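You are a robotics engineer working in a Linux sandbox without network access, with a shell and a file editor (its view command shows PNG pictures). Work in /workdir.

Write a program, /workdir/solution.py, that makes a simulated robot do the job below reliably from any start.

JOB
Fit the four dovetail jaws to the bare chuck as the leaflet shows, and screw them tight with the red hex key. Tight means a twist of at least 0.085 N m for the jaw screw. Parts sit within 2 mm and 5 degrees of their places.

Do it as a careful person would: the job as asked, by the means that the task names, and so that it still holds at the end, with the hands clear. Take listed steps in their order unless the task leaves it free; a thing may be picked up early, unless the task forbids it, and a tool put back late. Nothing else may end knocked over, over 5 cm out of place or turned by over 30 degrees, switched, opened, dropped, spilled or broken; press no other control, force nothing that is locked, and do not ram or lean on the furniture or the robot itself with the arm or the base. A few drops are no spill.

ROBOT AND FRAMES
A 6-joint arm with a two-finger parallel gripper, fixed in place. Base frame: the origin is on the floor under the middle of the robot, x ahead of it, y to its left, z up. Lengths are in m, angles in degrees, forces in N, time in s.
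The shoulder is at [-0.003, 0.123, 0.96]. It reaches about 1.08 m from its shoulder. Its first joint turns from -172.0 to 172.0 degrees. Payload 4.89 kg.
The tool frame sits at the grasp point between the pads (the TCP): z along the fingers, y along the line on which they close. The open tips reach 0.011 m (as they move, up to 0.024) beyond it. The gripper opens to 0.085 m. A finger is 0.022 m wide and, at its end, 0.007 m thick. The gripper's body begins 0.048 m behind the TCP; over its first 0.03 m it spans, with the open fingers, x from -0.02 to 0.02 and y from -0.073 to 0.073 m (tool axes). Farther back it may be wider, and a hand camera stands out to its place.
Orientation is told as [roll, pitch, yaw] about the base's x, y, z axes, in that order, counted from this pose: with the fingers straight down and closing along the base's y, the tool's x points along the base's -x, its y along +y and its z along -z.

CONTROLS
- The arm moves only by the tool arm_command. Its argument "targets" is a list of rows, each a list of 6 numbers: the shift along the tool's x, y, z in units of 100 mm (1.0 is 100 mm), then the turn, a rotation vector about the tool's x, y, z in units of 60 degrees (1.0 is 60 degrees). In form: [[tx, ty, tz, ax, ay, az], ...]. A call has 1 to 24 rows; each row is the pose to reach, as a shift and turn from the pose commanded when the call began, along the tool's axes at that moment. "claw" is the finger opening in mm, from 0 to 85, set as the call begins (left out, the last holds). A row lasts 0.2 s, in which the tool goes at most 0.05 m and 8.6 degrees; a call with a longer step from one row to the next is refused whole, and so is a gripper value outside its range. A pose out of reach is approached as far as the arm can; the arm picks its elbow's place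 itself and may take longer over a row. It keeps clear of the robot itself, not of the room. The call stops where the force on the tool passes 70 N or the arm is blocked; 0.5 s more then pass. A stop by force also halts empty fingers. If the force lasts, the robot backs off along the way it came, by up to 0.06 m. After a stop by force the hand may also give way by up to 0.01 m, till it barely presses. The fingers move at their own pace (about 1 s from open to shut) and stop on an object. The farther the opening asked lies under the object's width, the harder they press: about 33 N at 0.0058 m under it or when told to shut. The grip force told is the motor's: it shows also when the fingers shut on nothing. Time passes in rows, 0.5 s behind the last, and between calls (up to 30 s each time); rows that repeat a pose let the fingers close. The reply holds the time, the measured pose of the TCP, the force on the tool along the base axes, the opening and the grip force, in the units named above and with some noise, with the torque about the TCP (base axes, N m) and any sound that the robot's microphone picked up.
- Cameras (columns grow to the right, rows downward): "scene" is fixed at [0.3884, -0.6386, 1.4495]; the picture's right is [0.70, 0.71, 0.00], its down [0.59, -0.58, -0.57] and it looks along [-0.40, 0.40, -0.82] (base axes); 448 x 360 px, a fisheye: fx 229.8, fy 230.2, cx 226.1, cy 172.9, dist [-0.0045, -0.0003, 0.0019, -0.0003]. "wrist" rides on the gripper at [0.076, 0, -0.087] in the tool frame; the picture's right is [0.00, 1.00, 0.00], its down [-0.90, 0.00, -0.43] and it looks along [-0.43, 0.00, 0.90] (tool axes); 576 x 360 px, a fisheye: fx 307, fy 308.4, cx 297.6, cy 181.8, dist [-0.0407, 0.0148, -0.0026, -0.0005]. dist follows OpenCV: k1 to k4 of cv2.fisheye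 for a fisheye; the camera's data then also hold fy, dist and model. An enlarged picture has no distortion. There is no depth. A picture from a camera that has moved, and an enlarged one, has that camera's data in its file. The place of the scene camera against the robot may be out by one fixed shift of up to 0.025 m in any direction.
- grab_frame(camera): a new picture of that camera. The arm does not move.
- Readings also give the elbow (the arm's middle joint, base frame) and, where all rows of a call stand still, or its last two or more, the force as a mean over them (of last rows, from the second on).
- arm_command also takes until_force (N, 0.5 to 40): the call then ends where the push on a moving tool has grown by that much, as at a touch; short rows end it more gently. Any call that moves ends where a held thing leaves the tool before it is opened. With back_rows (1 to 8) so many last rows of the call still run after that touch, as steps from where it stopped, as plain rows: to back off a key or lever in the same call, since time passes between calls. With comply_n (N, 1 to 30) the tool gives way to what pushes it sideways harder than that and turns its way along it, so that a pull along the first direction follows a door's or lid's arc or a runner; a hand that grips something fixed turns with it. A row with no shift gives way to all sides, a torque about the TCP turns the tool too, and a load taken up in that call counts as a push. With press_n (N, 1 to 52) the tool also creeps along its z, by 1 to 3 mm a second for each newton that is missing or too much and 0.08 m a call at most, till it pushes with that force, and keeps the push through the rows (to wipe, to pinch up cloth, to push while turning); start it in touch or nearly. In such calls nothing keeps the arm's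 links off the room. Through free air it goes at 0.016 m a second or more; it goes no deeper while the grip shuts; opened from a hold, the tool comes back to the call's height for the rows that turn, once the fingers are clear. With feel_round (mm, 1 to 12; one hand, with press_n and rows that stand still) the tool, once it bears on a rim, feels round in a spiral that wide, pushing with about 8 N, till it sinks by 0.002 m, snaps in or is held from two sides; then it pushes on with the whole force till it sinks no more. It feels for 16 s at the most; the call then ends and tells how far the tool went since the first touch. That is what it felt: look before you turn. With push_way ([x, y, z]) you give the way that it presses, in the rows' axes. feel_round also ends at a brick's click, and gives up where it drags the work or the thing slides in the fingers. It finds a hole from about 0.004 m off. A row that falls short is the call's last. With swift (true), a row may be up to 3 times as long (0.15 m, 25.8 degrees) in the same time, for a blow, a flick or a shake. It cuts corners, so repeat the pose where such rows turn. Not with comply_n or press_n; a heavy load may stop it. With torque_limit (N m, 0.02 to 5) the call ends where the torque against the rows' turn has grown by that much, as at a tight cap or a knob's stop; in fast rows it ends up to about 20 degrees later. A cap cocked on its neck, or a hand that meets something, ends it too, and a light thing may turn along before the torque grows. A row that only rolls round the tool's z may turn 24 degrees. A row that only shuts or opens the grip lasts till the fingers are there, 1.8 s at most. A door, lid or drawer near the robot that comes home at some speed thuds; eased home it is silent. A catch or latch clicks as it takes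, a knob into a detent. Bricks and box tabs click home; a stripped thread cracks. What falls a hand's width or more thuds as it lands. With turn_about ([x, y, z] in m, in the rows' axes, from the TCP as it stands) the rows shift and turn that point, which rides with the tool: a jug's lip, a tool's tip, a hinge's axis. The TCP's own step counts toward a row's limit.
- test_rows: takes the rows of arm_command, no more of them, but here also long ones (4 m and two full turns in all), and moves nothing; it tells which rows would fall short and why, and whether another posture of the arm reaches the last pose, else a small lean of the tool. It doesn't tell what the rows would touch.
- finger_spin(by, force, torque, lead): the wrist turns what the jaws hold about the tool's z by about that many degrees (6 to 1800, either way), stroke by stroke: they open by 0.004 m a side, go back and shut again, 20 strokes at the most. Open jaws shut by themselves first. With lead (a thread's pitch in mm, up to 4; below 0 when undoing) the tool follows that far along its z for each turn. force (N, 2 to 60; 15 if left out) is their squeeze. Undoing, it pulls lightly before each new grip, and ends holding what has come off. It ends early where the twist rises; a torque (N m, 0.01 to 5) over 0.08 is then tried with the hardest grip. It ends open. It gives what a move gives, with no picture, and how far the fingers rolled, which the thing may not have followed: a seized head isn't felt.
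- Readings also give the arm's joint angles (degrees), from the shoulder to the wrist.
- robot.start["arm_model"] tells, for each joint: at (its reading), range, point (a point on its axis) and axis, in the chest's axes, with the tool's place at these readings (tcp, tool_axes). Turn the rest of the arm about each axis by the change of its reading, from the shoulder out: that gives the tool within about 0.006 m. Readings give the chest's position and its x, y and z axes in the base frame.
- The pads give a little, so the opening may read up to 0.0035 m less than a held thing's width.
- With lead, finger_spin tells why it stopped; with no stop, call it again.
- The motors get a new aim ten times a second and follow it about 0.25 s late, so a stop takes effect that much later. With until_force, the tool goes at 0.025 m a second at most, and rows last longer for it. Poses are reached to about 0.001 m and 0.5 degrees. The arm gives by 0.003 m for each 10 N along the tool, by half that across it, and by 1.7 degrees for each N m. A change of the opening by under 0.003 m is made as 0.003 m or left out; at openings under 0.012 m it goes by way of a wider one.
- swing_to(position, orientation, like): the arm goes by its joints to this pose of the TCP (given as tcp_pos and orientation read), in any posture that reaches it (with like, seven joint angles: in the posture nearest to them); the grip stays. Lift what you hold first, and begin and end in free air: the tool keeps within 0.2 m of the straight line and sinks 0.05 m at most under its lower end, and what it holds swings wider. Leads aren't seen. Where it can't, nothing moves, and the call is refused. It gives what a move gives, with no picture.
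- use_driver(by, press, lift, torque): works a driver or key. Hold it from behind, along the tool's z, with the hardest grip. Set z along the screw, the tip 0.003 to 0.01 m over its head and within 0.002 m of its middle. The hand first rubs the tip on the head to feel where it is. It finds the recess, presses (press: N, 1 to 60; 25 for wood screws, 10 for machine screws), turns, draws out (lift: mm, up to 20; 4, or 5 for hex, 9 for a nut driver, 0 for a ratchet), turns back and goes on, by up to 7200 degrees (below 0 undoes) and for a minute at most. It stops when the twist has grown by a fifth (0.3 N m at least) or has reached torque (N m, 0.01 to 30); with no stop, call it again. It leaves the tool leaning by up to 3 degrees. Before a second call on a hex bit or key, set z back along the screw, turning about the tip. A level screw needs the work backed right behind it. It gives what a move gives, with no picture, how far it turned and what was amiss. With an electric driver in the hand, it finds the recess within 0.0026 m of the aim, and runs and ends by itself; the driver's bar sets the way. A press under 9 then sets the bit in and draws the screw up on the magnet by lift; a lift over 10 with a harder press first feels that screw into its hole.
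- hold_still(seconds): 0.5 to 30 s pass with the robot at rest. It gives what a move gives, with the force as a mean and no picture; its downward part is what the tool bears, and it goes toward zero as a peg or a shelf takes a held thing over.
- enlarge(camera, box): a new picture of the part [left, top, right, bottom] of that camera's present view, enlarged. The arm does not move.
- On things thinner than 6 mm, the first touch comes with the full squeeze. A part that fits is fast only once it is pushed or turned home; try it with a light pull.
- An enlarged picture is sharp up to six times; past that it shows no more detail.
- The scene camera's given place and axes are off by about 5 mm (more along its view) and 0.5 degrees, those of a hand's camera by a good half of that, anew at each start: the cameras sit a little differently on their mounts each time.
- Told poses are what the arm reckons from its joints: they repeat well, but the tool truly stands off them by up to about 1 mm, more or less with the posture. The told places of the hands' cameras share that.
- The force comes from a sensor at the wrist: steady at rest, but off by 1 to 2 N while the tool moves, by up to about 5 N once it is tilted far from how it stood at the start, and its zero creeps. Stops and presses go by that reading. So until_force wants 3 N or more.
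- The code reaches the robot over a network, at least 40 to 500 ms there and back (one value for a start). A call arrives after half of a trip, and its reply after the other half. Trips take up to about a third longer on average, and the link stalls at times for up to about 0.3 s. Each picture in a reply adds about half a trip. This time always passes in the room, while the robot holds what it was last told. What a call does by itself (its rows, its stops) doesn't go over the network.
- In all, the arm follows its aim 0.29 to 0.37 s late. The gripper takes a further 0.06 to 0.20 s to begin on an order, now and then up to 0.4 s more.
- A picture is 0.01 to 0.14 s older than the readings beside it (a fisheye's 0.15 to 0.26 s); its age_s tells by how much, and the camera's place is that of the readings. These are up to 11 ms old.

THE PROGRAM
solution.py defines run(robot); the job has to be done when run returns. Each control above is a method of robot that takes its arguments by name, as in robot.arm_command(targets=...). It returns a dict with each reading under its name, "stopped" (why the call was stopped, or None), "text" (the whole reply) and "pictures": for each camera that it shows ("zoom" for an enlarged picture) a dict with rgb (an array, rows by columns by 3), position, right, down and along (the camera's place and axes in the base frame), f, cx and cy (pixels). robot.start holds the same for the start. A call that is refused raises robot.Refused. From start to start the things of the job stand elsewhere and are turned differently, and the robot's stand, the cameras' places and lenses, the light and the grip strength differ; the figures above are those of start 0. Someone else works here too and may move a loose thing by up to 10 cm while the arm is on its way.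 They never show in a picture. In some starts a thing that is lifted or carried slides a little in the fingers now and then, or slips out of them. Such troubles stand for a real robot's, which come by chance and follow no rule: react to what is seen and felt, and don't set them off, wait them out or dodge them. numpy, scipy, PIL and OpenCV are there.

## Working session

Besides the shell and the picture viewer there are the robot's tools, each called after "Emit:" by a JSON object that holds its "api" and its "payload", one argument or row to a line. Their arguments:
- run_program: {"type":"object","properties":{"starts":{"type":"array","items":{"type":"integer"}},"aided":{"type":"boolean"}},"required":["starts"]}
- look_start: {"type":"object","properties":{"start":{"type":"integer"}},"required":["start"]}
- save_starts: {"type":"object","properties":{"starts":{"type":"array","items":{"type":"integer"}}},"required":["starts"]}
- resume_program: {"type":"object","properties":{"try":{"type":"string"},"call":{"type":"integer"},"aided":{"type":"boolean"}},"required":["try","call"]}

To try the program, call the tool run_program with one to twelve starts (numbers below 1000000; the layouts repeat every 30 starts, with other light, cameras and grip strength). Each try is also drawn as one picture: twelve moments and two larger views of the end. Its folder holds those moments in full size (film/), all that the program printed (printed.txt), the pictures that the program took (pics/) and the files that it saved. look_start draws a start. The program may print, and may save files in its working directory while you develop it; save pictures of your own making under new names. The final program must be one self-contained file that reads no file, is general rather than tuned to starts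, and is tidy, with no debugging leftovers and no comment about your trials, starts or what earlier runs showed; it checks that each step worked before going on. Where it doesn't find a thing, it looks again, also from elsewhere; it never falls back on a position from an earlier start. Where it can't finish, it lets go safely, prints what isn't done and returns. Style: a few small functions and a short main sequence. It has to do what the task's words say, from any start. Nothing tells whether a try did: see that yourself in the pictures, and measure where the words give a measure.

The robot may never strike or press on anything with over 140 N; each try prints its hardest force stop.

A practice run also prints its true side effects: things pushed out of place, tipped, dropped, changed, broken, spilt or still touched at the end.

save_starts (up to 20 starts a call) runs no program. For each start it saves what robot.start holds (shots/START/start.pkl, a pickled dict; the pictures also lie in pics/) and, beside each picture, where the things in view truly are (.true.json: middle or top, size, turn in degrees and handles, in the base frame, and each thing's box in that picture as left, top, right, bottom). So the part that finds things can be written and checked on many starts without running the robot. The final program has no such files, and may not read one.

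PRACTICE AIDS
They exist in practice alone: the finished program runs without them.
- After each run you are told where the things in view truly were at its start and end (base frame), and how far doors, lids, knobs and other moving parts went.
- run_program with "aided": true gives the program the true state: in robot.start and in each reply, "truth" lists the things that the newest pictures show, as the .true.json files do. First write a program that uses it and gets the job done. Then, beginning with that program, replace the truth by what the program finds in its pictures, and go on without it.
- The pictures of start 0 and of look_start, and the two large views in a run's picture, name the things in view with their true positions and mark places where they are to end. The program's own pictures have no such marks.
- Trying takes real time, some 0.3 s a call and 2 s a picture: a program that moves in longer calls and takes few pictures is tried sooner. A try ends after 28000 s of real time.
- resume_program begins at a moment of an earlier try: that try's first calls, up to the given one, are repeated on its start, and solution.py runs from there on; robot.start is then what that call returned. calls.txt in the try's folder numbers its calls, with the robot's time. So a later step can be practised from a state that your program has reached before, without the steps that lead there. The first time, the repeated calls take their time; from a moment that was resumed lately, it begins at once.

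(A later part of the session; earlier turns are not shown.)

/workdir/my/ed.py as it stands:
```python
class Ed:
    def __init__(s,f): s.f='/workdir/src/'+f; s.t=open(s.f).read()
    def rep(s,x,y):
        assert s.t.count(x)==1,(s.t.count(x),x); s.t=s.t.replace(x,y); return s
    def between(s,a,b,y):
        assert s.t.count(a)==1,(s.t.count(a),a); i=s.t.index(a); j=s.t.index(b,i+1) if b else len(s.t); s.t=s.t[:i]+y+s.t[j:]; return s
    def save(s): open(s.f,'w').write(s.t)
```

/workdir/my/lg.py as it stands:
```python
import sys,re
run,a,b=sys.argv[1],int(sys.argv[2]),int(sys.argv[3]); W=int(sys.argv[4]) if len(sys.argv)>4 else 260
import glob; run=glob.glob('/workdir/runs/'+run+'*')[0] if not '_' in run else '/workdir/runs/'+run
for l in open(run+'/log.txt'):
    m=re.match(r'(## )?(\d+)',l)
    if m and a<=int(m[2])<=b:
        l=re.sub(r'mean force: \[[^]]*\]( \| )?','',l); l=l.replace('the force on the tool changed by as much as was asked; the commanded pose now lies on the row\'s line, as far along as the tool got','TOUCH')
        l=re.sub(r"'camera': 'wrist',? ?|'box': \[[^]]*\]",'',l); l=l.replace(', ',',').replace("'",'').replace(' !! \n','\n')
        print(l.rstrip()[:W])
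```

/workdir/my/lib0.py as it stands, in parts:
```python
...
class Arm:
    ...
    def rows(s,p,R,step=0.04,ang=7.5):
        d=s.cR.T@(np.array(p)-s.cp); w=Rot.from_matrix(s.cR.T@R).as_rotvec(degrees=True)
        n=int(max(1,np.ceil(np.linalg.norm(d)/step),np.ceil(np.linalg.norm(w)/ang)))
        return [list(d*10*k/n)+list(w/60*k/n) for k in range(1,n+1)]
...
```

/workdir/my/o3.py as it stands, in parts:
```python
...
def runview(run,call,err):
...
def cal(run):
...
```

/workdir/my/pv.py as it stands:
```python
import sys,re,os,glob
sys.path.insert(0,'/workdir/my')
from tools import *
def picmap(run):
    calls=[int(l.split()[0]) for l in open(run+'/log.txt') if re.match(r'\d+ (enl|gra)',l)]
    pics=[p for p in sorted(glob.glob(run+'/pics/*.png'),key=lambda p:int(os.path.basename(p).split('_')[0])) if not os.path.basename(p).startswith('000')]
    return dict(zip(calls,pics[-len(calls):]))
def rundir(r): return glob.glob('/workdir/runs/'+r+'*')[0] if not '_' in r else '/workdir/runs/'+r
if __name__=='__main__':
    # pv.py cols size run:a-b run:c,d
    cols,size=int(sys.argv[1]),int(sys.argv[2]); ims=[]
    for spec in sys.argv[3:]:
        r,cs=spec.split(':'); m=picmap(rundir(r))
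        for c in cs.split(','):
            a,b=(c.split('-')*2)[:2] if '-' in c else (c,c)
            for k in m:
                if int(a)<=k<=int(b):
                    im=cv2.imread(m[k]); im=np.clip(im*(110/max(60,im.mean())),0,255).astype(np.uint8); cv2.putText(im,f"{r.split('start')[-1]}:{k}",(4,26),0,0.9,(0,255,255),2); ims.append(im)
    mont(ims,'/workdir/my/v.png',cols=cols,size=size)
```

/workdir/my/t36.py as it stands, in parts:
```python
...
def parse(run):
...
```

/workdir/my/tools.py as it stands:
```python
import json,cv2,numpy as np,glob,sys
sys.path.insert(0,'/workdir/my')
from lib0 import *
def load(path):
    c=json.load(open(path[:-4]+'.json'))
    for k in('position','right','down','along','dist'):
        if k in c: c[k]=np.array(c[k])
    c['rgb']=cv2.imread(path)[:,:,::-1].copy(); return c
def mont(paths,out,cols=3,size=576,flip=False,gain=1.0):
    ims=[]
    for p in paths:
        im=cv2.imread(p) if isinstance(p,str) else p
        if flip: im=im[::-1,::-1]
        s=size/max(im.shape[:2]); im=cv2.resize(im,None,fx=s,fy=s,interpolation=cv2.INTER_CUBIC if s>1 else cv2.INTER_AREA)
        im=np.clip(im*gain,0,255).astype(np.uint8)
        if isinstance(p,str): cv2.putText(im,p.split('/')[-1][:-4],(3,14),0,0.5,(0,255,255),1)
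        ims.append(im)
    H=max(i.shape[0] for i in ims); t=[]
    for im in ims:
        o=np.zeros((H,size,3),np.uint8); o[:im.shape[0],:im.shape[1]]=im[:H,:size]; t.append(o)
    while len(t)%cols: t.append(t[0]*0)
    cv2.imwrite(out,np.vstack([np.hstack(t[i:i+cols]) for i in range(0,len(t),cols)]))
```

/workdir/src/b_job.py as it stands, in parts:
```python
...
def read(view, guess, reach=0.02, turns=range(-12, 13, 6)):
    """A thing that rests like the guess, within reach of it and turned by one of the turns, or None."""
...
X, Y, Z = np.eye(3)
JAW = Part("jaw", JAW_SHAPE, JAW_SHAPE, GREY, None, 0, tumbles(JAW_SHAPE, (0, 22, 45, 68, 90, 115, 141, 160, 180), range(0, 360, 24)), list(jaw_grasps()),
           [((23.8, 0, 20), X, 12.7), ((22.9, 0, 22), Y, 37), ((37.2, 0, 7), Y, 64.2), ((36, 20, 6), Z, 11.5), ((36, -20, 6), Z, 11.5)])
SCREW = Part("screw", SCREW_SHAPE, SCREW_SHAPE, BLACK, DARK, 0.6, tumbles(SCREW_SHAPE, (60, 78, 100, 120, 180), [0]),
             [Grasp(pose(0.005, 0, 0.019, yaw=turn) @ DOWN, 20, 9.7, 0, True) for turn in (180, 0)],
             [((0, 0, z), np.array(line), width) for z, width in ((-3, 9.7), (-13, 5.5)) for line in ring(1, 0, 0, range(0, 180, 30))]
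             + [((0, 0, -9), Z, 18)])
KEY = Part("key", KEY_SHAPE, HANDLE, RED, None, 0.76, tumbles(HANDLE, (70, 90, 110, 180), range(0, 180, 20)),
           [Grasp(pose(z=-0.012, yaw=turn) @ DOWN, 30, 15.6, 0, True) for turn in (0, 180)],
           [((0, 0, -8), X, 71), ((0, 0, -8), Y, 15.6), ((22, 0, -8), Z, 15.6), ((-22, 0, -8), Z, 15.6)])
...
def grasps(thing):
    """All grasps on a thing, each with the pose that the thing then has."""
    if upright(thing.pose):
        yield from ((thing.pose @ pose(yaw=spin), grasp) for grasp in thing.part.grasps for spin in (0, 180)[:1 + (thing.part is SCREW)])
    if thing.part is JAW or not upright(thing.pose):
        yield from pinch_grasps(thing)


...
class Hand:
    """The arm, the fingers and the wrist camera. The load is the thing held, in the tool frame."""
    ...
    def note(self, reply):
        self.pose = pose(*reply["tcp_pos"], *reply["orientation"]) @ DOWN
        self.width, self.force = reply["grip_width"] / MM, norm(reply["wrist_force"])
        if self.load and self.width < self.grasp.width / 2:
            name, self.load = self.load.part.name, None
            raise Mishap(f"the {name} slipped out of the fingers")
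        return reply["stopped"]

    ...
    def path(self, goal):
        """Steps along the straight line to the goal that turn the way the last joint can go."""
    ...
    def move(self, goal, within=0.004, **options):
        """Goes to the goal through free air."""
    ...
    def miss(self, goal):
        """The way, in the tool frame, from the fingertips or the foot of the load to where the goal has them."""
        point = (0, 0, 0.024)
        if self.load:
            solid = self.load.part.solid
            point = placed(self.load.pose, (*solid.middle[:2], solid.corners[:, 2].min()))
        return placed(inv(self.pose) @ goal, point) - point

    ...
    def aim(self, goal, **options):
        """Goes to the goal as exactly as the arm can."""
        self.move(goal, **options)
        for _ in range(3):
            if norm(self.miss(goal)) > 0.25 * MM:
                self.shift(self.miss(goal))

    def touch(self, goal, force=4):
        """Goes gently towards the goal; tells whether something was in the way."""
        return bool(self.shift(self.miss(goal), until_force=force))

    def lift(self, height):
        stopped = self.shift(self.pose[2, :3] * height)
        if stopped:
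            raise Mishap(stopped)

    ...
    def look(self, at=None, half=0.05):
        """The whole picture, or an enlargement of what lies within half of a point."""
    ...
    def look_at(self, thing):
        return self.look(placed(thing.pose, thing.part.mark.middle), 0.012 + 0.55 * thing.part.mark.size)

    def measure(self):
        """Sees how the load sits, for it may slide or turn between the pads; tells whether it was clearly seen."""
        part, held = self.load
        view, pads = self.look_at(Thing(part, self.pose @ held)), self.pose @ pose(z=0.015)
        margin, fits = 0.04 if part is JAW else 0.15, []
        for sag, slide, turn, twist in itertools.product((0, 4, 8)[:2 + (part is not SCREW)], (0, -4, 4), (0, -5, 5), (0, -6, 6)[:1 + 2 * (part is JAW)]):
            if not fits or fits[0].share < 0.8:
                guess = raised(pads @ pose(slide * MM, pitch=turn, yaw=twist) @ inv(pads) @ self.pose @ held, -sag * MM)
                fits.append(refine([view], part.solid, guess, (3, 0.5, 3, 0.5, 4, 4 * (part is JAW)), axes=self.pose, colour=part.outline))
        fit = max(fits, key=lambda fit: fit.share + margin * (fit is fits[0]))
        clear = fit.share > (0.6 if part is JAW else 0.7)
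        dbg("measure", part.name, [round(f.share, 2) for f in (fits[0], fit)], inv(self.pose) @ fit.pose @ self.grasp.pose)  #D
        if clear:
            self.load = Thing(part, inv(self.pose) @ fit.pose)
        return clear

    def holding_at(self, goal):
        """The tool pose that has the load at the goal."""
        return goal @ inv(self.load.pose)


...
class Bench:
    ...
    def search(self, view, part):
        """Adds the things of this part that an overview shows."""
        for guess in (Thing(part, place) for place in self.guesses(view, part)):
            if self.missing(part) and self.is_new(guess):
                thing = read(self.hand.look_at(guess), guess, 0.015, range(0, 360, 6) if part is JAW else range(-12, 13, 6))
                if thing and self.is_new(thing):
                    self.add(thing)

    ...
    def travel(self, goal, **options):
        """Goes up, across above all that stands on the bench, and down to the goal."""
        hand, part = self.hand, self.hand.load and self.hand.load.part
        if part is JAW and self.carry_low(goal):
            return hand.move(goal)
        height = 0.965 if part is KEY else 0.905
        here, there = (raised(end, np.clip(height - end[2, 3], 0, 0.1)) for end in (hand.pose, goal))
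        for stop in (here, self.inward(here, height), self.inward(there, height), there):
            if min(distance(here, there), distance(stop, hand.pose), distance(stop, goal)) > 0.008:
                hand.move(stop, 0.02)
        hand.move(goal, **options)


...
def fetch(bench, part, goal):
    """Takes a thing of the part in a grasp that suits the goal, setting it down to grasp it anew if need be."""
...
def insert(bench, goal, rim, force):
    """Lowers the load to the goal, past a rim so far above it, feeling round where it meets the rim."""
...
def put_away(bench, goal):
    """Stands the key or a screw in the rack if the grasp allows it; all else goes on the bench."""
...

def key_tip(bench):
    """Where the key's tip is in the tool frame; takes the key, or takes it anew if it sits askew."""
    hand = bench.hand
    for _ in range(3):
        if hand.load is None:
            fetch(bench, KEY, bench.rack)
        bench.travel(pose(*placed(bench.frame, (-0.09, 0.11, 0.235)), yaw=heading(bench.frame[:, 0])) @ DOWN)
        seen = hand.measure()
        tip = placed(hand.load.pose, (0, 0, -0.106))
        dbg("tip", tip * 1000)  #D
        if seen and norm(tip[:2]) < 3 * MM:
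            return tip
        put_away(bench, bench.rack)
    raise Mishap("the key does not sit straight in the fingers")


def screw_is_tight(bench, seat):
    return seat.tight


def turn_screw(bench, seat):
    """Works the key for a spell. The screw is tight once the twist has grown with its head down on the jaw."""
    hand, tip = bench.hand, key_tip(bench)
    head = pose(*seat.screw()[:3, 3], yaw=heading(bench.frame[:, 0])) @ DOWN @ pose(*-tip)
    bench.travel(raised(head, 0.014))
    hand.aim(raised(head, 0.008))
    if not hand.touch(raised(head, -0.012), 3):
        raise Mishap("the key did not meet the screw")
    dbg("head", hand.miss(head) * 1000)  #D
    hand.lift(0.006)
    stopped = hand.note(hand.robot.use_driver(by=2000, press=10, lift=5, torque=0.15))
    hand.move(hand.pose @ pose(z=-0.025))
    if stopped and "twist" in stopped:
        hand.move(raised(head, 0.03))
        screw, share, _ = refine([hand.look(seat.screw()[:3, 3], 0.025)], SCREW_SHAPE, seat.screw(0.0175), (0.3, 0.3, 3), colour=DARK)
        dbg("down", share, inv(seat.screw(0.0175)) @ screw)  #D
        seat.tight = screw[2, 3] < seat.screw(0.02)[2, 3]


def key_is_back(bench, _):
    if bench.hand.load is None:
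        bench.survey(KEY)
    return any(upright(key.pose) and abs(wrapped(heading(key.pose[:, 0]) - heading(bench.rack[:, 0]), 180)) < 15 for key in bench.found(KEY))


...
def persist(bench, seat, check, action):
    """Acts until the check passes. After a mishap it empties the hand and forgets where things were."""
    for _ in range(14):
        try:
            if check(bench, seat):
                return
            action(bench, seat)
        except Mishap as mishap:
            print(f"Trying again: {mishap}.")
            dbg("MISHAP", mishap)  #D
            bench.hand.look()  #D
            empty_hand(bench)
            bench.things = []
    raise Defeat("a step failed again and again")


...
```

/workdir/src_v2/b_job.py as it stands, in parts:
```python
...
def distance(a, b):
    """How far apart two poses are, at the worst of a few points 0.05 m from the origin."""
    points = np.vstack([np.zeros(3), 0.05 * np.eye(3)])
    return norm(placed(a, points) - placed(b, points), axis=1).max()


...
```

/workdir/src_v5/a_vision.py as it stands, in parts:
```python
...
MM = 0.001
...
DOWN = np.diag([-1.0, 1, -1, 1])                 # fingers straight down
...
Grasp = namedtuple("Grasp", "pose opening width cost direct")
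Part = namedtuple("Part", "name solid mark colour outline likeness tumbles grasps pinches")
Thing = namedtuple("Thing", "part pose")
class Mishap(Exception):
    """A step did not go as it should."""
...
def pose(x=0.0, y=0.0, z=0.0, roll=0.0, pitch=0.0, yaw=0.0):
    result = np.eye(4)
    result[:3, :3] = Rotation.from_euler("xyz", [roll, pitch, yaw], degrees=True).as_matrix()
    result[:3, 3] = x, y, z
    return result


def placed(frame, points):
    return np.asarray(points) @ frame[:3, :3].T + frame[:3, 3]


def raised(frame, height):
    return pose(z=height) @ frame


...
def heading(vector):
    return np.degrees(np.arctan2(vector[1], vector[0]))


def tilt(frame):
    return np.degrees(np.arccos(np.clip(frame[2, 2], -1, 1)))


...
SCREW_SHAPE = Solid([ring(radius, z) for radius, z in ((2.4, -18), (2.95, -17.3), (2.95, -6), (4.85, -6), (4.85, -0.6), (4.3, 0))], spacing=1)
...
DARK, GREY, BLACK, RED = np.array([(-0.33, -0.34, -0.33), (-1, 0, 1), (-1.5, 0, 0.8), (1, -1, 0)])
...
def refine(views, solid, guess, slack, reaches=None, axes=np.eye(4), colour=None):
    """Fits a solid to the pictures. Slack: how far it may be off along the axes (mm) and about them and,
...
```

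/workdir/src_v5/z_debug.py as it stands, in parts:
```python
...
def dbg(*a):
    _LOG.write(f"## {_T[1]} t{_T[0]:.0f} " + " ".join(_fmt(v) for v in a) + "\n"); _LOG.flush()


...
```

View /workdir/my/v.png

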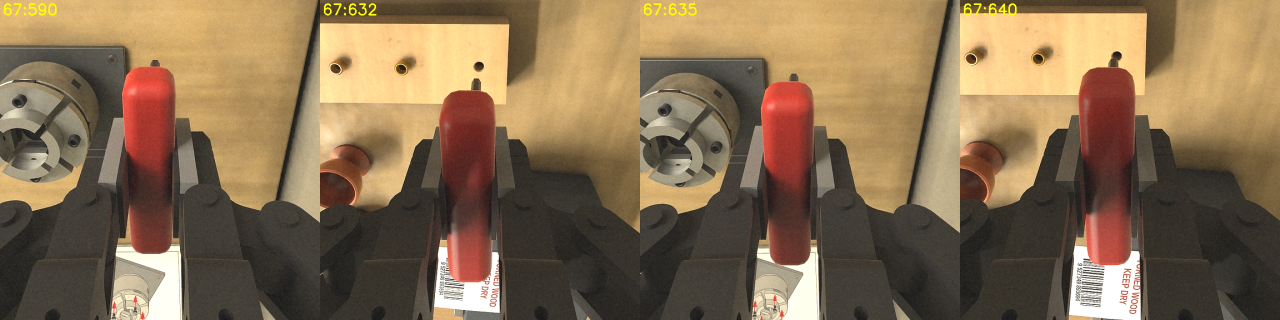

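```bash
cd /workdir && nproc && cat > my/t39.py <<'EOF'
import sys,pickle; sys.path.insert(0,'/workdir/my')
from t36 import parse
from o3 import runview,cal
import glob,re
exec(open('/workdir/src/a_vision.py').read()+open('/workdir/src/b_job.py').read()); dbg=lambda *a:None
np.set_printoptions(suppress=True,precision=1,linewidth=200)
def episodes(run,name):
    eps=[]; part={'key':KEY,'screw':SCREW,'jaw':JAW}[name]; cur=None
    for c,tag,l,tool,truth in parse(run):
        if tag=='plan':
            cur=[] if l.split()[4]==name and abs(float(l.split()[-1]))<1 else None
            if cur is not None: eps.append(cur)
        if tag=='measure' and l.split()[4]==name and cur is not None:
            t=[x for x in truth if x[0]==name]
            t=min(t,key=lambda x:norm(x[1]-tool[:3,3])) if t else None
            rel=placed(inv(tool),t[1])*1000 if t is not None and norm(t[1]-tool[:3,3])<.08 else None
            cur.append((c,rel,t[3] if t is not None else None))
    return [e for e in eps if e]
def job(a):
    run,name,fn,kw=a; part={'key':KEY,'screw':SCREW}[name]; r=run.split('/')[-1]; err=cal(r)[1]; out=[]
    for ep in episodes(run,name):
        grasp=part.grasps[0]
        if name=='screw':
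            if ep[0][1] is None: continue
            grasp=min(part.grasps,key=lambda g:abs(placed(inv(g.pose),part.solid.middle)[0]*1000-ep[0][1][0]))
        held=inv(grasp.pose)
        for c,rel,tl in ep:
            view=runview(r,c,err); fit=fn(view,view.tool,part,held,**kw)
            if fit.share>0.6: held=inv(view.tool)@fit.pose
            if rel is not None:
                e=placed(held,part.solid.middle)*1000-rel
                out.append((int(r[:3]),int(r.split('start')[1]),c,*rel,*e,tilt(DOWN@held),fit.share))
    return out
def evaluate(name,fn,runs,**kw):
    from multiprocessing import Pool
    with Pool(4) as p: rows=np.array(sum(p.map(job,[(r,name,fn,kw) for r in runs]),[]))
    print(name,fn.__name__,kw,len(rows),'mean',rows[:,6:9].mean(0).round(2),'std',(rows[:,6:9].std(0)*10).round(),'share',np.percentile(rows[:,10]*100,[0,2,10,50]))
    bad=rows[(abs(rows[:,6])>1.8)|(abs(rows[:,8])>3)]
    if len(bad): print(bad[:12])
def new(view,tool,part,held,slack=(3,.5,3,.5,4,0),pen=0.02,sags=(0,4,8),slides=(0,-4,4),turns=(0,-5,5),enough=0.8):
    pads,before=tool@pose(z=0.015),tool@held; fits=[]
    for sag,slide,turn in itertools.product(sags,slides,turns):
        if not fits or fits[0].share<enough:
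            guess=raised(pads@pose(slide*MM,pitch=turn)@inv(pads)@before,-sag*MM)
            fits.append(refine([view],part.solid,guess,slack,axes=tool,colour=part.outline))
    def sideways(fit): return norm((placed(fit.pose,part.solid.corners)-placed(before,part.solid.corners))[:,:2],axis=1).max()/MM
    return max(fits,key=lambda fit:fit.share-pen*sideways(fit))
if __name__=='__main__':
    R=sorted(glob.glob('/workdir/runs/025*'))
    evaluate('screw',new,R,slack=(3,.5,3,.5,4,0),sags=(0,),slides=(0,),turns=(0,))
    evaluate('screw',new,R,slack=(.5,.5,2,.5,1,0),sags=(0,),slides=(0,),turns=(0,))
    evaluate('screw',new,R,slack=(.3,.3,1,.3,.7,0),sags=(0,),slides=(0,),turns=(0,))
    evaluate('key',new,R,pen=0.03)
    evaluate('key',new,R,pen=0.03,slack=(1,.5,4,.5,1.5,0))
EOF
time python3 my/t39.py
```

```text
2
screw new {'slack': (3, 0.5, 3, 0.5, 4, 0), 'sags': (0,), 'slides': (0,), 'turns': (0,)} 97 mean [-0.1  0.  -0.3] std [5. 4. 6.] share [59.4 65.  72.4 87.5]
screw new {'slack': (0.5, 0.5, 2, 0.5, 1, 0), 'sags': (0,), 'slides': (0,), 'turns': (0,)} 97 mean [-0.1  0.  -0.3] std [6. 4. 7.] share [59.4 67.  72.7 85.9]
screw new {'slack': (0.3, 0.3, 1, 0.3, 0.7, 0), 'sags': (0,), 'slides': (0,), 'turns': (0,)} 97 mean [-0.1  0.  -0.2] std [6. 4. 7.] share [48.4 57.5 71.2 84.8]
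key new {'pen': 0.03} 319 mean [ 0.2 -0.1  0.2] std [6. 4. 9.] share [75.  80.4 81.9 89.8]
[[ 25.   75.  585.   -1.2  -0.   50.3  -2.6   0.5   2.5   4.1   1. ]
 [ 25.   75.  690.   -0.3   0.1  50.1   2.   -0.6   0.2   1.9   0.8]]
key new {'pen': 0.03, 'slack': (1, 0.5, 4, 0.5, 1.5, 0)} 319 mean [ 0.2 -0.1  0.2] std [6. 4. 9.] share [75.9 79.  81.2 90.1]
[[ 25.   75.  585.   -1.2  -0.   50.3  -2.1   0.4   2.3   3.5   1. ]
 [ 25.   75.  734.   -3.7  -0.3  44.8   1.9   0.1  -0.3   1.5   0.8]
 [ 25.   75.  916.   -0.4   0.3  50.5  -2.2  -0.4   1.8   2.3   0.9]
 [ 25.   75.  933.   -0.5  -0.2  50.8  -2.    0.    1.1   2.5   1. ]]
real	1m43.572s
user	3m10.911s
sys	0m1.296s
```

```bash
cd /workdir && cat > my/t40.py <<'EOF'
import sys; sys.path.insert(0,'/workdir/my')
from t39 import *
def allsag(view,tool,part,held,slack=(3,.5,3,.5,4,0),pen=0.03,sags=(0,3,6,9),enough=0.8,reaches=None):
    pads,before=tool@pose(z=0.015),tool@held; fits=[]
    def sideways(fit): return norm((placed(fit.pose,part.solid.corners)-placed(before,part.solid.corners))[:,:2],axis=1).max()/MM
    for slide,turn in itertools.product((0,-4,4),(0,-5,5)):
        if not fits or max(f.share for f in fits)<enough:
            fits+=[refine([view],part.solid,raised(pads@pose(slide*MM,pitch=turn)@inv(pads)@before,-sag*MM),slack,reaches,axes=tool,colour=part.outline) for sag in sags]
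    return max(fits,key=lambda fit:fit.share-pen*sideways(fit))
if __name__=='__main__':
    R=sorted(glob.glob('/workdir/runs/025*'))
    evaluate('key',allsag,R)
    evaluate('key',allsag,R,slack=(1,.5,3,.5,1.5,0))
    evaluate('key',allsag,R,reaches=(2,1.3,.8),pen=0.04)
EOF
time python3 my/t40.py
```

```text
key allsag {} 319 mean [ 0.2 -0.1  0.3] std [6. 4. 9.] share [75.6 80.4 82.5 90.5]
[[ 25.   61.  591.   -0.8   0.   53.1  -2.1  -0.    0.9   2.8   0.9]
 [ 25.   61.  601.   -0.9  -0.7  52.   -3.2   0.7   2.    4.2   0.9]
 [ 25.   75.  690.   -0.3   0.1  50.1   1.9  -0.6   0.2   1.8   0.8]]
key allsag {'slack': (1, 0.5, 3, 0.5, 1.5, 0)} 319 mean [ 0.1 -0.1  0.4] std [6. 4. 9.] share [75.7 79.1 81.5 90.2]
[[ 25.   75.  734.   -3.7  -0.3  44.8   2.    0.1  -0.3   1.5   0.8]]
key allsag {'reaches': (2, 1.3, 0.8), 'pen': 0.04} 319 mean [-0.  -0.1  0.8] std [ 6.  4. 11.] share [78.4 80.1 84.  91.1]
[[ 25.   61.  701.    0.8   0.1  52.6  -1.2   0.1   4.2   0.6   0.9]
 [ 25.   61.  713.    1.3   0.7  52.3  -1.3  -0.4   4.9   1.2   0.9]
 [ 25.   61.  725.    2.1   0.2  52.1  -1.5  -0.1   5.1   1.7   0.9]
 [ 25.   61.  730.    1.5  -0.5  53.   -1.2   0.4   4.8   1.7   0.9]
 [ 25.   67.  363.    0.3   0.3  44.4  -1.5  -0.5   3.8   0.5   0.9]
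 [ 25.   67.  376.   -0.1  -0.1  46.4  -1.2  -0.1   4.    0.3   0.8]
 [ 25.   67.  388.   -0.   -0.2  50.8  -1.3   0.2   4.6   0.4   0.8]
 [ 25.   67.  520.    2.1  -0.4  51.5  -1.2   0.4   3.2   1.5   0.8]
 [ 25.   67.  566.   -1.8  -0.2  46.9  -0.3   0.    3.4   0.8   0.9]
 [ 25.   67.  604.   -1.8   0.2  46.4  -1.9  -0.4   4.5   1.6   0.9]
 [ 25.   67.  725.    0.2   0.   40.3  -1.7   0.    3.5   0.6   0.9]
 [ 25.   67.  736.   -0.2  -0.2  40.3  -1.1  -0.1   4.2   0.3   0.9]]
real	2m13.424s
user	4m13.780s
sys	0m0.748s
```

```bash
cd /workdir; python3 my/lg.py 025_start61 38 49 420 | grep -v -E "^4[1-5] arm" | cut -c1-330; python3 my/lg.py 025_start62 143 157 190 | grep -E "^##|^15[4-7]"; python3 my/lg.py 025_start63 143 157 190 | grep -E "^##|^15[4-7]"; python3 my/pv.py 4 300 025_start61:40-50 025_start63:645,148-158
```

```text
38 arm {claw: 39,n: 1} t48.2 p[0.5802,0.2151,1.0993] o[-0.3,-0.2,0.3] F[0.1,-0.9,-0.1] T[0.14,0.04,0.01] w0.0389 g0.1 j6 8.6
39 arm {n: 9} t50.8 p[0.5295,0.2181,0.9058] o[0.4,-0.2,61.6] F[0.4,-0.1,0.4] T[0.05,0.05,0.0] w0.0389 g0.1 j6 -51.8
40 arm {n: 2} t51.9 p[0.5299,0.2164,0.8687] o[-0.3,0.1,61.5] F[0.6,0.0,0.4] T[0.01,0.1,0.01] w0.0389 g0.1 j6 -51.7
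41 enl {} jaw [0.715,0.232,0.753] y86.0 t0 z[0.74,0.767]; jaw [0.511,0.32,0.753] y-45.0 t0 z[0.74,0.767]; jaw [0.538,0.214,0.753] y-28.0 t0 z[0.74,0.767]; jaw [0.814,0.185,0.753] y30.0 t0 z[0.74,0.767]; screw [0.606,-0.068,0.774] y-174.0 t0 z[0.765,0.783]; screw [0.652,-0.062,0.774] y-174.0 t0 z[0.765,0.783]; rack [0.697,-0.057,
## 41 t52 read jaw 0.849 0.872 <509.4 229.4 740.0 0.0 0.0 -28.3>
46 arm {until_force: 8,n: 3} t59.0 p[0.5305,0.2184,0.7787] o[-0.3,0.1,61.5] F[0.4,-0.1,0.0] T[0.01,0.07,0.01] w0.0238 g0.1 j6 -51.5
47 arm {claw: 0,n: 1} t60.3 p[0.5306,0.2184,0.7787] o[0.2,0.3,61.5] F[-0.1,0.0,-0.2] T[0.01,-0.01,0.0] w0.0 g26.9 j6 -51.5
48 arm {claw: 21,n: 1} t61.7 p[0.5306,0.2184,0.7787] o[0.2,0.3,61.5] F[0.0,0.0,-0.5] T[0.02,0.01,0.0] w0.0209 g0.0 j6 -51.5
49 arm {n: 4} t63.2 p[0.5305,0.2187,0.8293] o[0.2,0.3,61.5] F[0.7,-0.2,-0.8] T[0.01,0.13,-0.02] w0.0209 g0.0 j6 -51.5
## 49 t63 MISHAP the fingers did not close on the jaw
## 145 t217 study jaw 0.793 (0.770 0.770 0.310 0.770 0.210 0.160 0.140 0.770 0.400 0.210 0.360 0.190)
## 145 t217 hunt jaw (0.682 0.221 0.748) 0.772 <676.8 205.4 723.4 -127.4 -89.9 15.1> 90.048 0.739
## 145 t217 plan jaw 5.100 <685.0 64.4 740.0 0.0 0.0 178.4> <661.2 65.0 778.8 180.0 0.0 178.4> 50 0.000
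## 149 t254 read jaw 0.867 0.959 <684.7 64.4 740.0 0.0 0.0 178.2>
154 arm {until_force: 8,n: 3} t260.7 p[0.6612,0.0649,0.7788] o[0.2,-0.1,-1.5] F[-0.1,0.2,0.0] T[-0.05,-0.02,0.0] w0.0504 g0.1 j6 -5.3
155 arm {claw: 0,n: 1} t262.4 p[0.6611,0.0649,0.7788] o[0.2,0.0,-1.5] F[0.0,0.2,-0.1] T[-0.04,-0.01,0.01] w0.0 g21.5 j6 -5.3
156 arm {claw: 47,n: 1} t264.0 p[0.6611,0.0649,0.7788] o[0.2,0.0,-1.5] F[-0.2,0.2,0.0] T[-0.03,-0.03,0.01] w0.0472 g0.0 j6 -5.3
157 arm {n: 4} t265.5 p[0.6612,0.065,0.8295] o[0.2,-0.1,-1.5] F[0.0,0.2,-0.4] T[-0.06,0.0,-0.02] w0.0472 g0.0 j6 -5.3
## 157 t266 MISHAP the fingers did not close on the jaw
## 146 t301 plan jaw 1.058 <646.5 24.8 740.0 0.0 -0.0 -120.4> <634.4 4.2 778.8 -180.0 0.0 149.6> 24 0.000
## 151 t310 read jaw 0.840 0.883 <646.9 24.9 740.0 0.0 -0.0 -120.5>
154 arm {until_force: 8,n: 3} t315.8 p[0.6349,0.0038,0.7798] o[0.2,-0.1,-30.4] F[0.1,0.2,0.3] T[-0.04,0.0,-0.01] w0.024 g0.1 j6 17.2
155 arm {claw: 0,n: 1} t317.4 p[0.6348,0.0037,0.7789] o[0.2,-0.1,-30.4] F[0.0,-0.3,0.8] T[0.04,-0.01,0.0] w0.0 g29.1 j6 17.2
156 arm {claw: 21,n: 1} t319.0 p[0.6348,0.0037,0.7789] o[0.2,-0.1,-30.4] F[0.0,-0.2,0.8] T[0.03,-0.02,0.0] w0.0208 g0.0 j6 17.2
157 arm {n: 4} t321.0 p[0.6348,0.0036,0.8287] o[0.2,-0.1,-30.4] F[0.0,0.1,-0.3] T[-0.03,0.0,-0.03] w0.0208 g0.1 j6 17.2
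## 157 t321 MISHAP the fingers did not close on the jaw
```

View /workdir/my/v.png

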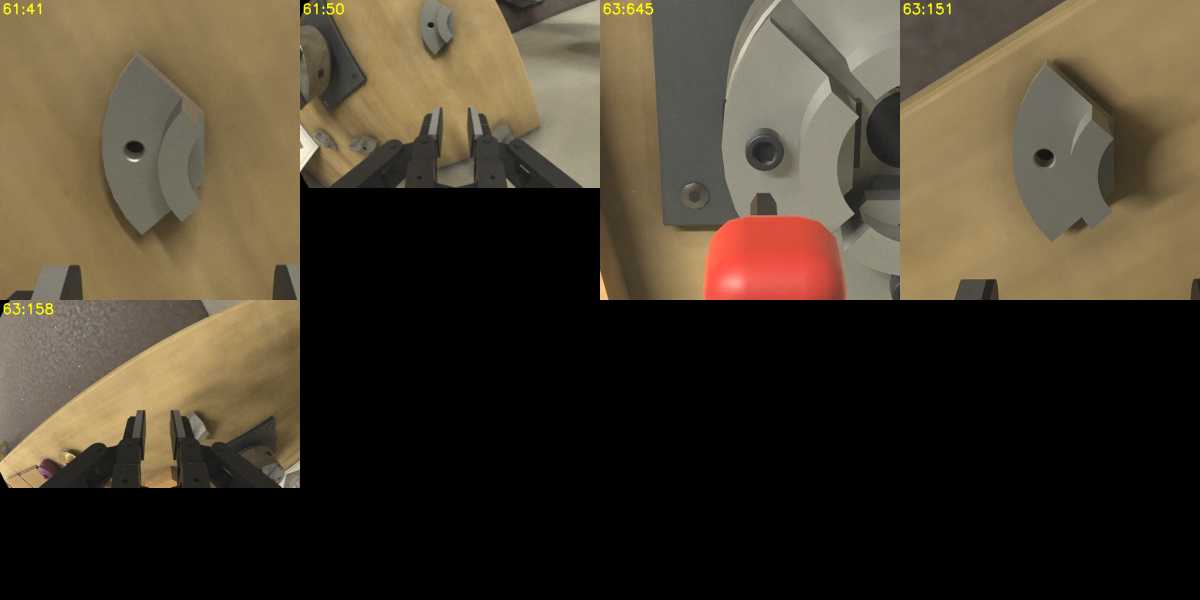

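```bash
cd /workdir && python3 - <<'EOF'
import re,glob,numpy as np
rows=[]
for run in sorted(glob.glob('runs/025*')+glob.glob('runs/019*')):
    tip=None;n=0
    for l in open(run+'/log.txt'):
        if l.startswith('##') and ' tip ' in l: tip=np.array(re.search(r'\((.*)\)',l)[1].split(),float)
        if l.startswith('##') and ' head ' in l: head=np.array(re.search(r'\((.*)\)',l)[1].split(),float)
        if re.match(r'\d+ use',l) and not ('start75' in run and int(l.split()[0])>700):
            rows.append((*tip,float(re.search(r'turned: ([\d.-]+)',l)[1]),'no recess' in l,'twist' in l,*head))
r=np.array(rows); print(len(r))
for name,v,bins in (('x',r[:,0],(-3,-1.2,-.6,0,.7,1.5,2.2,3.1)),('y',r[:,1],(-2,-.3,0,.3,.7,2)),('z',r[:,2]-94,(-15,-3,1,5,9,20)),('aimx',r[:,6],(-2,-.4,0,.4,2)),('aimy',r[:,7],(-2,-.4,0,.4,2)),('head',r[:,8],(-9,-4,-3,-2,-1,0,9))):
    print(name,' | '.join(f"{a}..{b}: n{(m:=(v>=a)&(v<b)).sum()} miss{r[m,4].mean():.2f} turn{r[m&(r[:,5]==0),3].mean():.0f}" for a,b in zip(bins,bins[1:])))
EOF
```

```text
304
x -3..-1.2: n42 miss0.19 turn284 | -1.2..-0.6: n57 miss0.19 turn278 | -0.6..0: n39 miss0.26 turn216 | 0..0.7: n53 miss0.19 turn229 | 0.7..1.5: n35 miss0.11 turn349 | 1.5..2.2: n42 miss0.12 turn221 | 2.2..3.1: n36 miss0.17 turn338
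y -2..-0.3: n35 miss0.23 turn292 | -0.3..0: n83 miss0.13 turn297 | 0..0.3: n96 miss0.14 turn317 | 0.3..0.7: n53 miss0.23 turn227 | 0.7..2: n37 miss0.27 turn174
z -15..-3: n12 miss0.17 turn326 | -3..1: n186 miss0.18 turn268 | 1..5: n47 miss0.19 turn227 | 5..9: n30 miss0.10 turn329 | 9..20: n29 miss0.24 turn268
aimx -2..-0.4: n31 miss0.42 turn253 | -0.4..0: n56 miss0.12 turn283 | 0..0.4: n106 miss0.12 turn251 | 0.4..2: n111 miss0.19 turn288
aimy -2..-0.4: n47 miss0.15 turn243 | -0.4..0: n123 miss0.20 turn276 | 0..0.4: n108 miss0.19 turn255 | 0.4..2: n26 miss0.08 turn358
head -9..-4: n77 miss0.14 turn165 | -4..-3: n60 miss0.17 turn262 | -3..-2: n51 miss0.16 turn320 | -2..-1: n56 miss0.20 turn320 | -1..0: n39 miss0.23 turn278 | 0..9: n21 miss0.24 turn218
```

```bash
cd /workdir && cat > /tmp/e.py <<'EOF'
import sys; sys.path.insert(0,'/workdir/my')
from ed import Ed
e=Ed('b_job.py')
e.between("    def measure(self):","    def holding_at(self, goal):",'''    def measure(self):
        """Sees how the load sits, for it may sink, slide or turn between the pads; tells whether it was clearly seen."""
        part, before, pads, fits = self.load.part, self.pose @ self.load.pose, self.pose @ pose(z=0.015), []
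        view, firm = self.look_at(Thing(part, before)), self.grasp.direct and part is not JAW
        slack = (1, 0.5, 3, 0.5, 1.5, 0) if firm else (3, 0.5, 3, 0.5, 4, 4 * (part is JAW))
        for slide, turn, twist in itertools.product((0, -4, 4), (0, -5, 5), (0, -6, 6)[:1 + 2 * (part is JAW)]):
            if all(fit.share < (0.5 if part is SCREW else 0.8) for fit in fits):
                guess = pads @ pose(slide * MM, pitch=turn, yaw=twist) @ inv(pads) @ before
                fits += [refine([view], part.solid, raised(guess, -sag * MM), slack, axes=self.pose, colour=part.outline) for sag in part.sags]
        fit = max(fits, key=lambda fit: fit.share - (30 if firm else 5) * norm(placed(fit.pose - before, part.solid.corners)[:, :2], axis=1).max())
        dbg("measure", part.name, [round(f.share, 2) for f in (fits[0], fit)], inv(self.pose) @ fit.pose @ self.grasp.pose)  #D
        if fit.share > 0.6:
            self.load = Thing(part, inv(self.pose) @ fit.pose)
        return fit.share > 0.6

''')
e.rep('GREY, None, 0, tumbles','GREY, None, 0, (0, 4), tumbles')
e.rep('BLACK, DARK, 0.6, tumbles','BLACK, DARK, 0.6, (0,), tumbles')
e.rep('RED, None, 0.76, tumbles','RED, None, 0.76, (0, 3, 6, 9), tumbles')
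e.rep("""        height = 0.965 if part is KEY else 0.905
""","""        height = max(0.905, 0.857 + norm(placed(hand.load.pose, part.solid.corners), axis=1).max() if part else 0)
""")
e.between("def key_tip(bench):","def screw_is_tight",'''def key_tip(bench):
    """Where the key's tip is in the tool frame; takes the key, or takes it anew if it sits askew or has slid far."""
    hand = bench.hand
    for _ in range(3):
        if hand.load is None:
            fetch(bench, KEY, bench.rack)
        seen = hand.measure()
        tip = placed(hand.load.pose, (0, 0, -0.106))
        dbg("tip", tip * 1000)  #D
        if seen and norm(tip[:2]) < 0.004 and tip[2] < 0.109:
            return tip
        put_away(bench, bench.rack)
    raise Mishap("the key does not sit straight in the fingers")


''')
e.between("def turn_screw(bench, seat):","def key_is_back",'''def turn_screw(bench, seat):
    """Works the key for a spell. The screw is tight once the twist has grown with its head down on the jaw."""
    hand, tip = bench.hand, key_tip(bench)
    head = pose(*seat.screw()[:3, 3], yaw=heading(bench.frame[:, 0])) @ DOWN @ pose(*-tip)
    bench.travel(raised(head, 0.018))
    head = head @ pose(*tip - key_tip(bench))
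    hand.aim(raised(head, 0.008))
    if not hand.touch(raised(head, -0.016), 3):
        raise Mishap("the key did not meet the screw")
    dbg("head", hand.miss(head) * 1000)  #D
    hand.lift(0.006)
    stopped = hand.note(hand.robot.use_driver(by=2000, press=10, lift=5, torque=0.15))
    hand.move(hand.pose @ pose(z=-0.02))
    hand.move(raised(head, 0.02))
    if stopped and "twist" in stopped:
        screw, share, _ = refine([hand.look(seat.screw()[:3, 3], 0.025)], SCREW_SHAPE, seat.screw(0.0175), (0.3, 0.3, 3), colour=DARK)
        dbg("down", share, inv(seat.screw(0.0175)) @ screw)  #D
        seat.tight = screw[2, 3] < seat.screw(0.02)[2, 3]


''')
e.save()
Ed('a_vision.py').rep("outline likeness tumbles","outline likeness sags tumbles").save()
EOF
python3 /tmp/e.py; grep -n "def turn_screw" -A22 src/b_job.py | head -5
```

```text
682:def turn_screw(bench, seat):
683-    """Works the key for a spell. The screw is tight once the twist has grown with its head down on the jaw."""
684-    hand, tip = bench.hand, key_tip(bench)
685-    head = pose(*seat.screw()[:3, 3], yaw=heading(bench.frame[:, 0])) @ DOWN @ pose(*-tip)
686-    bench.travel(raised(head, 0.018))
```

```bash
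cd /workdir && cat > /tmp/e.py <<'EOF'
import sys; sys.path.insert(0,'/workdir/my')
from ed import Ed
e=Ed('b_job.py')
e.rep("0.857 + norm(placed(hand.load.pose","0.861 + norm(placed(hand.load.pose")
e.between("def key_tip(bench):","def screw_is_tight",'''def key_tip(hand):
    return placed(hand.load.pose, (0, 0, -0.106))


def key_on_screw(bench, seat):
    """The upright tool pose that has the key's tip on the head of this screw."""
    return pose(*seat.screw()[:3, 3], yaw=heading(bench.frame[:, 0])) @ DOWN @ pose(*-key_tip(bench.hand))


''')
e.between("def turn_screw(bench, seat):","def key_is_back",'''def turn_screw(bench, seat):
    """Works the key for a spell; if it sits askew or has slid far, stands it in the rack to be taken anew.
    The screw is tight once the twist has grown with its head down on the jaw."""
    hand = bench.hand
    if hand.load is None:
        fetch(bench, KEY, bench.rack)
    bench.travel(raised(key_on_screw(bench, seat), 0.025))
    if not hand.measure() or norm(key_tip(hand)[:2]) > 0.004 or key_tip(hand)[2] > 0.109:
        return put_away(bench, bench.rack)
    dbg("tip", key_tip(hand) * 1000)  #D
    head = key_on_screw(bench, seat)
    hand.aim(raised(head, 0.008))
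    if not hand.touch(raised(head, -0.016), 3):
        raise Mishap("the key did not meet the screw")
    dbg("head", hand.miss(head) * 1000)  #D
    hand.lift(0.006)
    stopped = hand.note(hand.robot.use_driver(by=2000, press=10, lift=5, torque=0.15))
    hand.move(hand.pose @ pose(z=-0.025))
    hand.move(raised(head, 0.025))
    if stopped and "twist" in stopped:
        screw, share, _ = refine([hand.look(seat.screw()[:3, 3], 0.025)], SCREW_SHAPE, seat.screw(0.0175), (0.3, 0.3, 3), colour=DARK)
        dbg("down", share, inv(seat.screw(0.0175)) @ screw)  #D
        seat.tight = screw[2, 3] < seat.screw(0.02)[2, 3]


''')
e.rep("    for _ in range(14):","    for _ in range(16):")
e.save()
EOF
python3 /tmp/e.py; cat > my/t41.py <<'EOF'
# replays the logged in-hand pictures of direct jaw grasps through Hand.measure
import sys; sys.path.insert(0,'/workdir/my')
from t39 import *
import t39
def job2(run):
    r=run.split('/')[-1]; err=cal(r)[1]; out=[]; h=None
    for c,tag,l,tool,truth in parse(run):
        P=lambda s:pose(*(np.array(s.split(),float)*[MM,MM,MM,1,1,1]))
        if tag=='plan':
            h=None; m=re.findall('<(.*?)>',l)
            if l.split()[4]=='jaw' and m and tilt(P(m[0]))<1:
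                g=min(JAW.grasps,key=lambda g:distance(P(m[0])@g.pose,P(m[1])))
                if distance(P(m[0])@g.pose,P(m[1]))<.001: h=Hand.__new__(Hand); h.grasp=g; h.load=Thing(JAW,inv(g.pose))
        if tag=='measure' and h:
            view=runview(r,c,err); h.pose=view.tool; h.look_at=lambda t:view; ok=h.measure()
            old=P(re.findall('<(.*?)>',l)[0])@inv(h.grasp.pose)
            t=min([x for x in truth if x[0]=='jaw'],key=lambda x:norm(x[1]-tool[:3,3]),default=None)
            if t is None or norm(t[1]-tool[:3,3])>.06: continue
            rel=placed(inv(tool),t[1])*1000; mid=(0.0325,0,0.01375)
            out.append((int(r[:3]),int(r.split('start')[1]),c,ok,norm(rel-placed(inv(h.grasp.pose),mid)*1000),norm(placed(h.load.pose,mid)*1000-rel),norm(placed(old,mid)*1000-rel),distance(old,h.load.pose)*1000))
    return out
from multiprocessing import Pool
with Pool(2) as p: rows=np.array(sum(p.map(job2,sorted(glob.glob('/workdir/runs/025*')+glob.glob('/workdir/runs/02[01]*'))),[]))
print(len(rows),rows[:,3:].mean(0)); print('run start call ok slid new old diff'); print(rows[(rows[:,7]>1)|(rows[:,5]>1.8)|(rows[:,4]>2.5)|(rows[:,3]==0)])
EOF
time python3 my/t41.py
```

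```text
multiprocessing.pool.RemoteTraceback: 
"""
Traceback (most recent call last):
  File "/workdir/my/t41.py", line 6, in job2
    r=run.split('/')[-1]; err=cal(r)[1]; out=[]; h=None
                              ~~~^^^
  File "/workdir/my/o3.py", line 27, in cal
    c,ch,err=logged(run,'calibrate')[0][:3]
             ~~~~~~~~~~~~~~~~~~~~~~~^^^
IndexError: list index out of range
"""

The above exception was the direct cause of the following exception:

Traceback (most recent call last):
  File "/workdir/my/t41.py", line 23, in <module>
    with Pool(2) as p: rows=np.array(sum(p.map(job2,sorted(glob.glob('/workdir/runs/025*')+glob.glob('/workdir/runs/02[01]*'))),[]))
                                         ~~~~~^^^^^^^^^^^^^^^^^^^^^^^^^^^^^^^^^^^^^^^^^^^^^^^^^^^^^^^^^^^^^^^^^^^^^^^^^^^^^^^^^
IndexError: list index out of range

real	1m50.304s
user	3m19.676s
sys	0m0.423s
```

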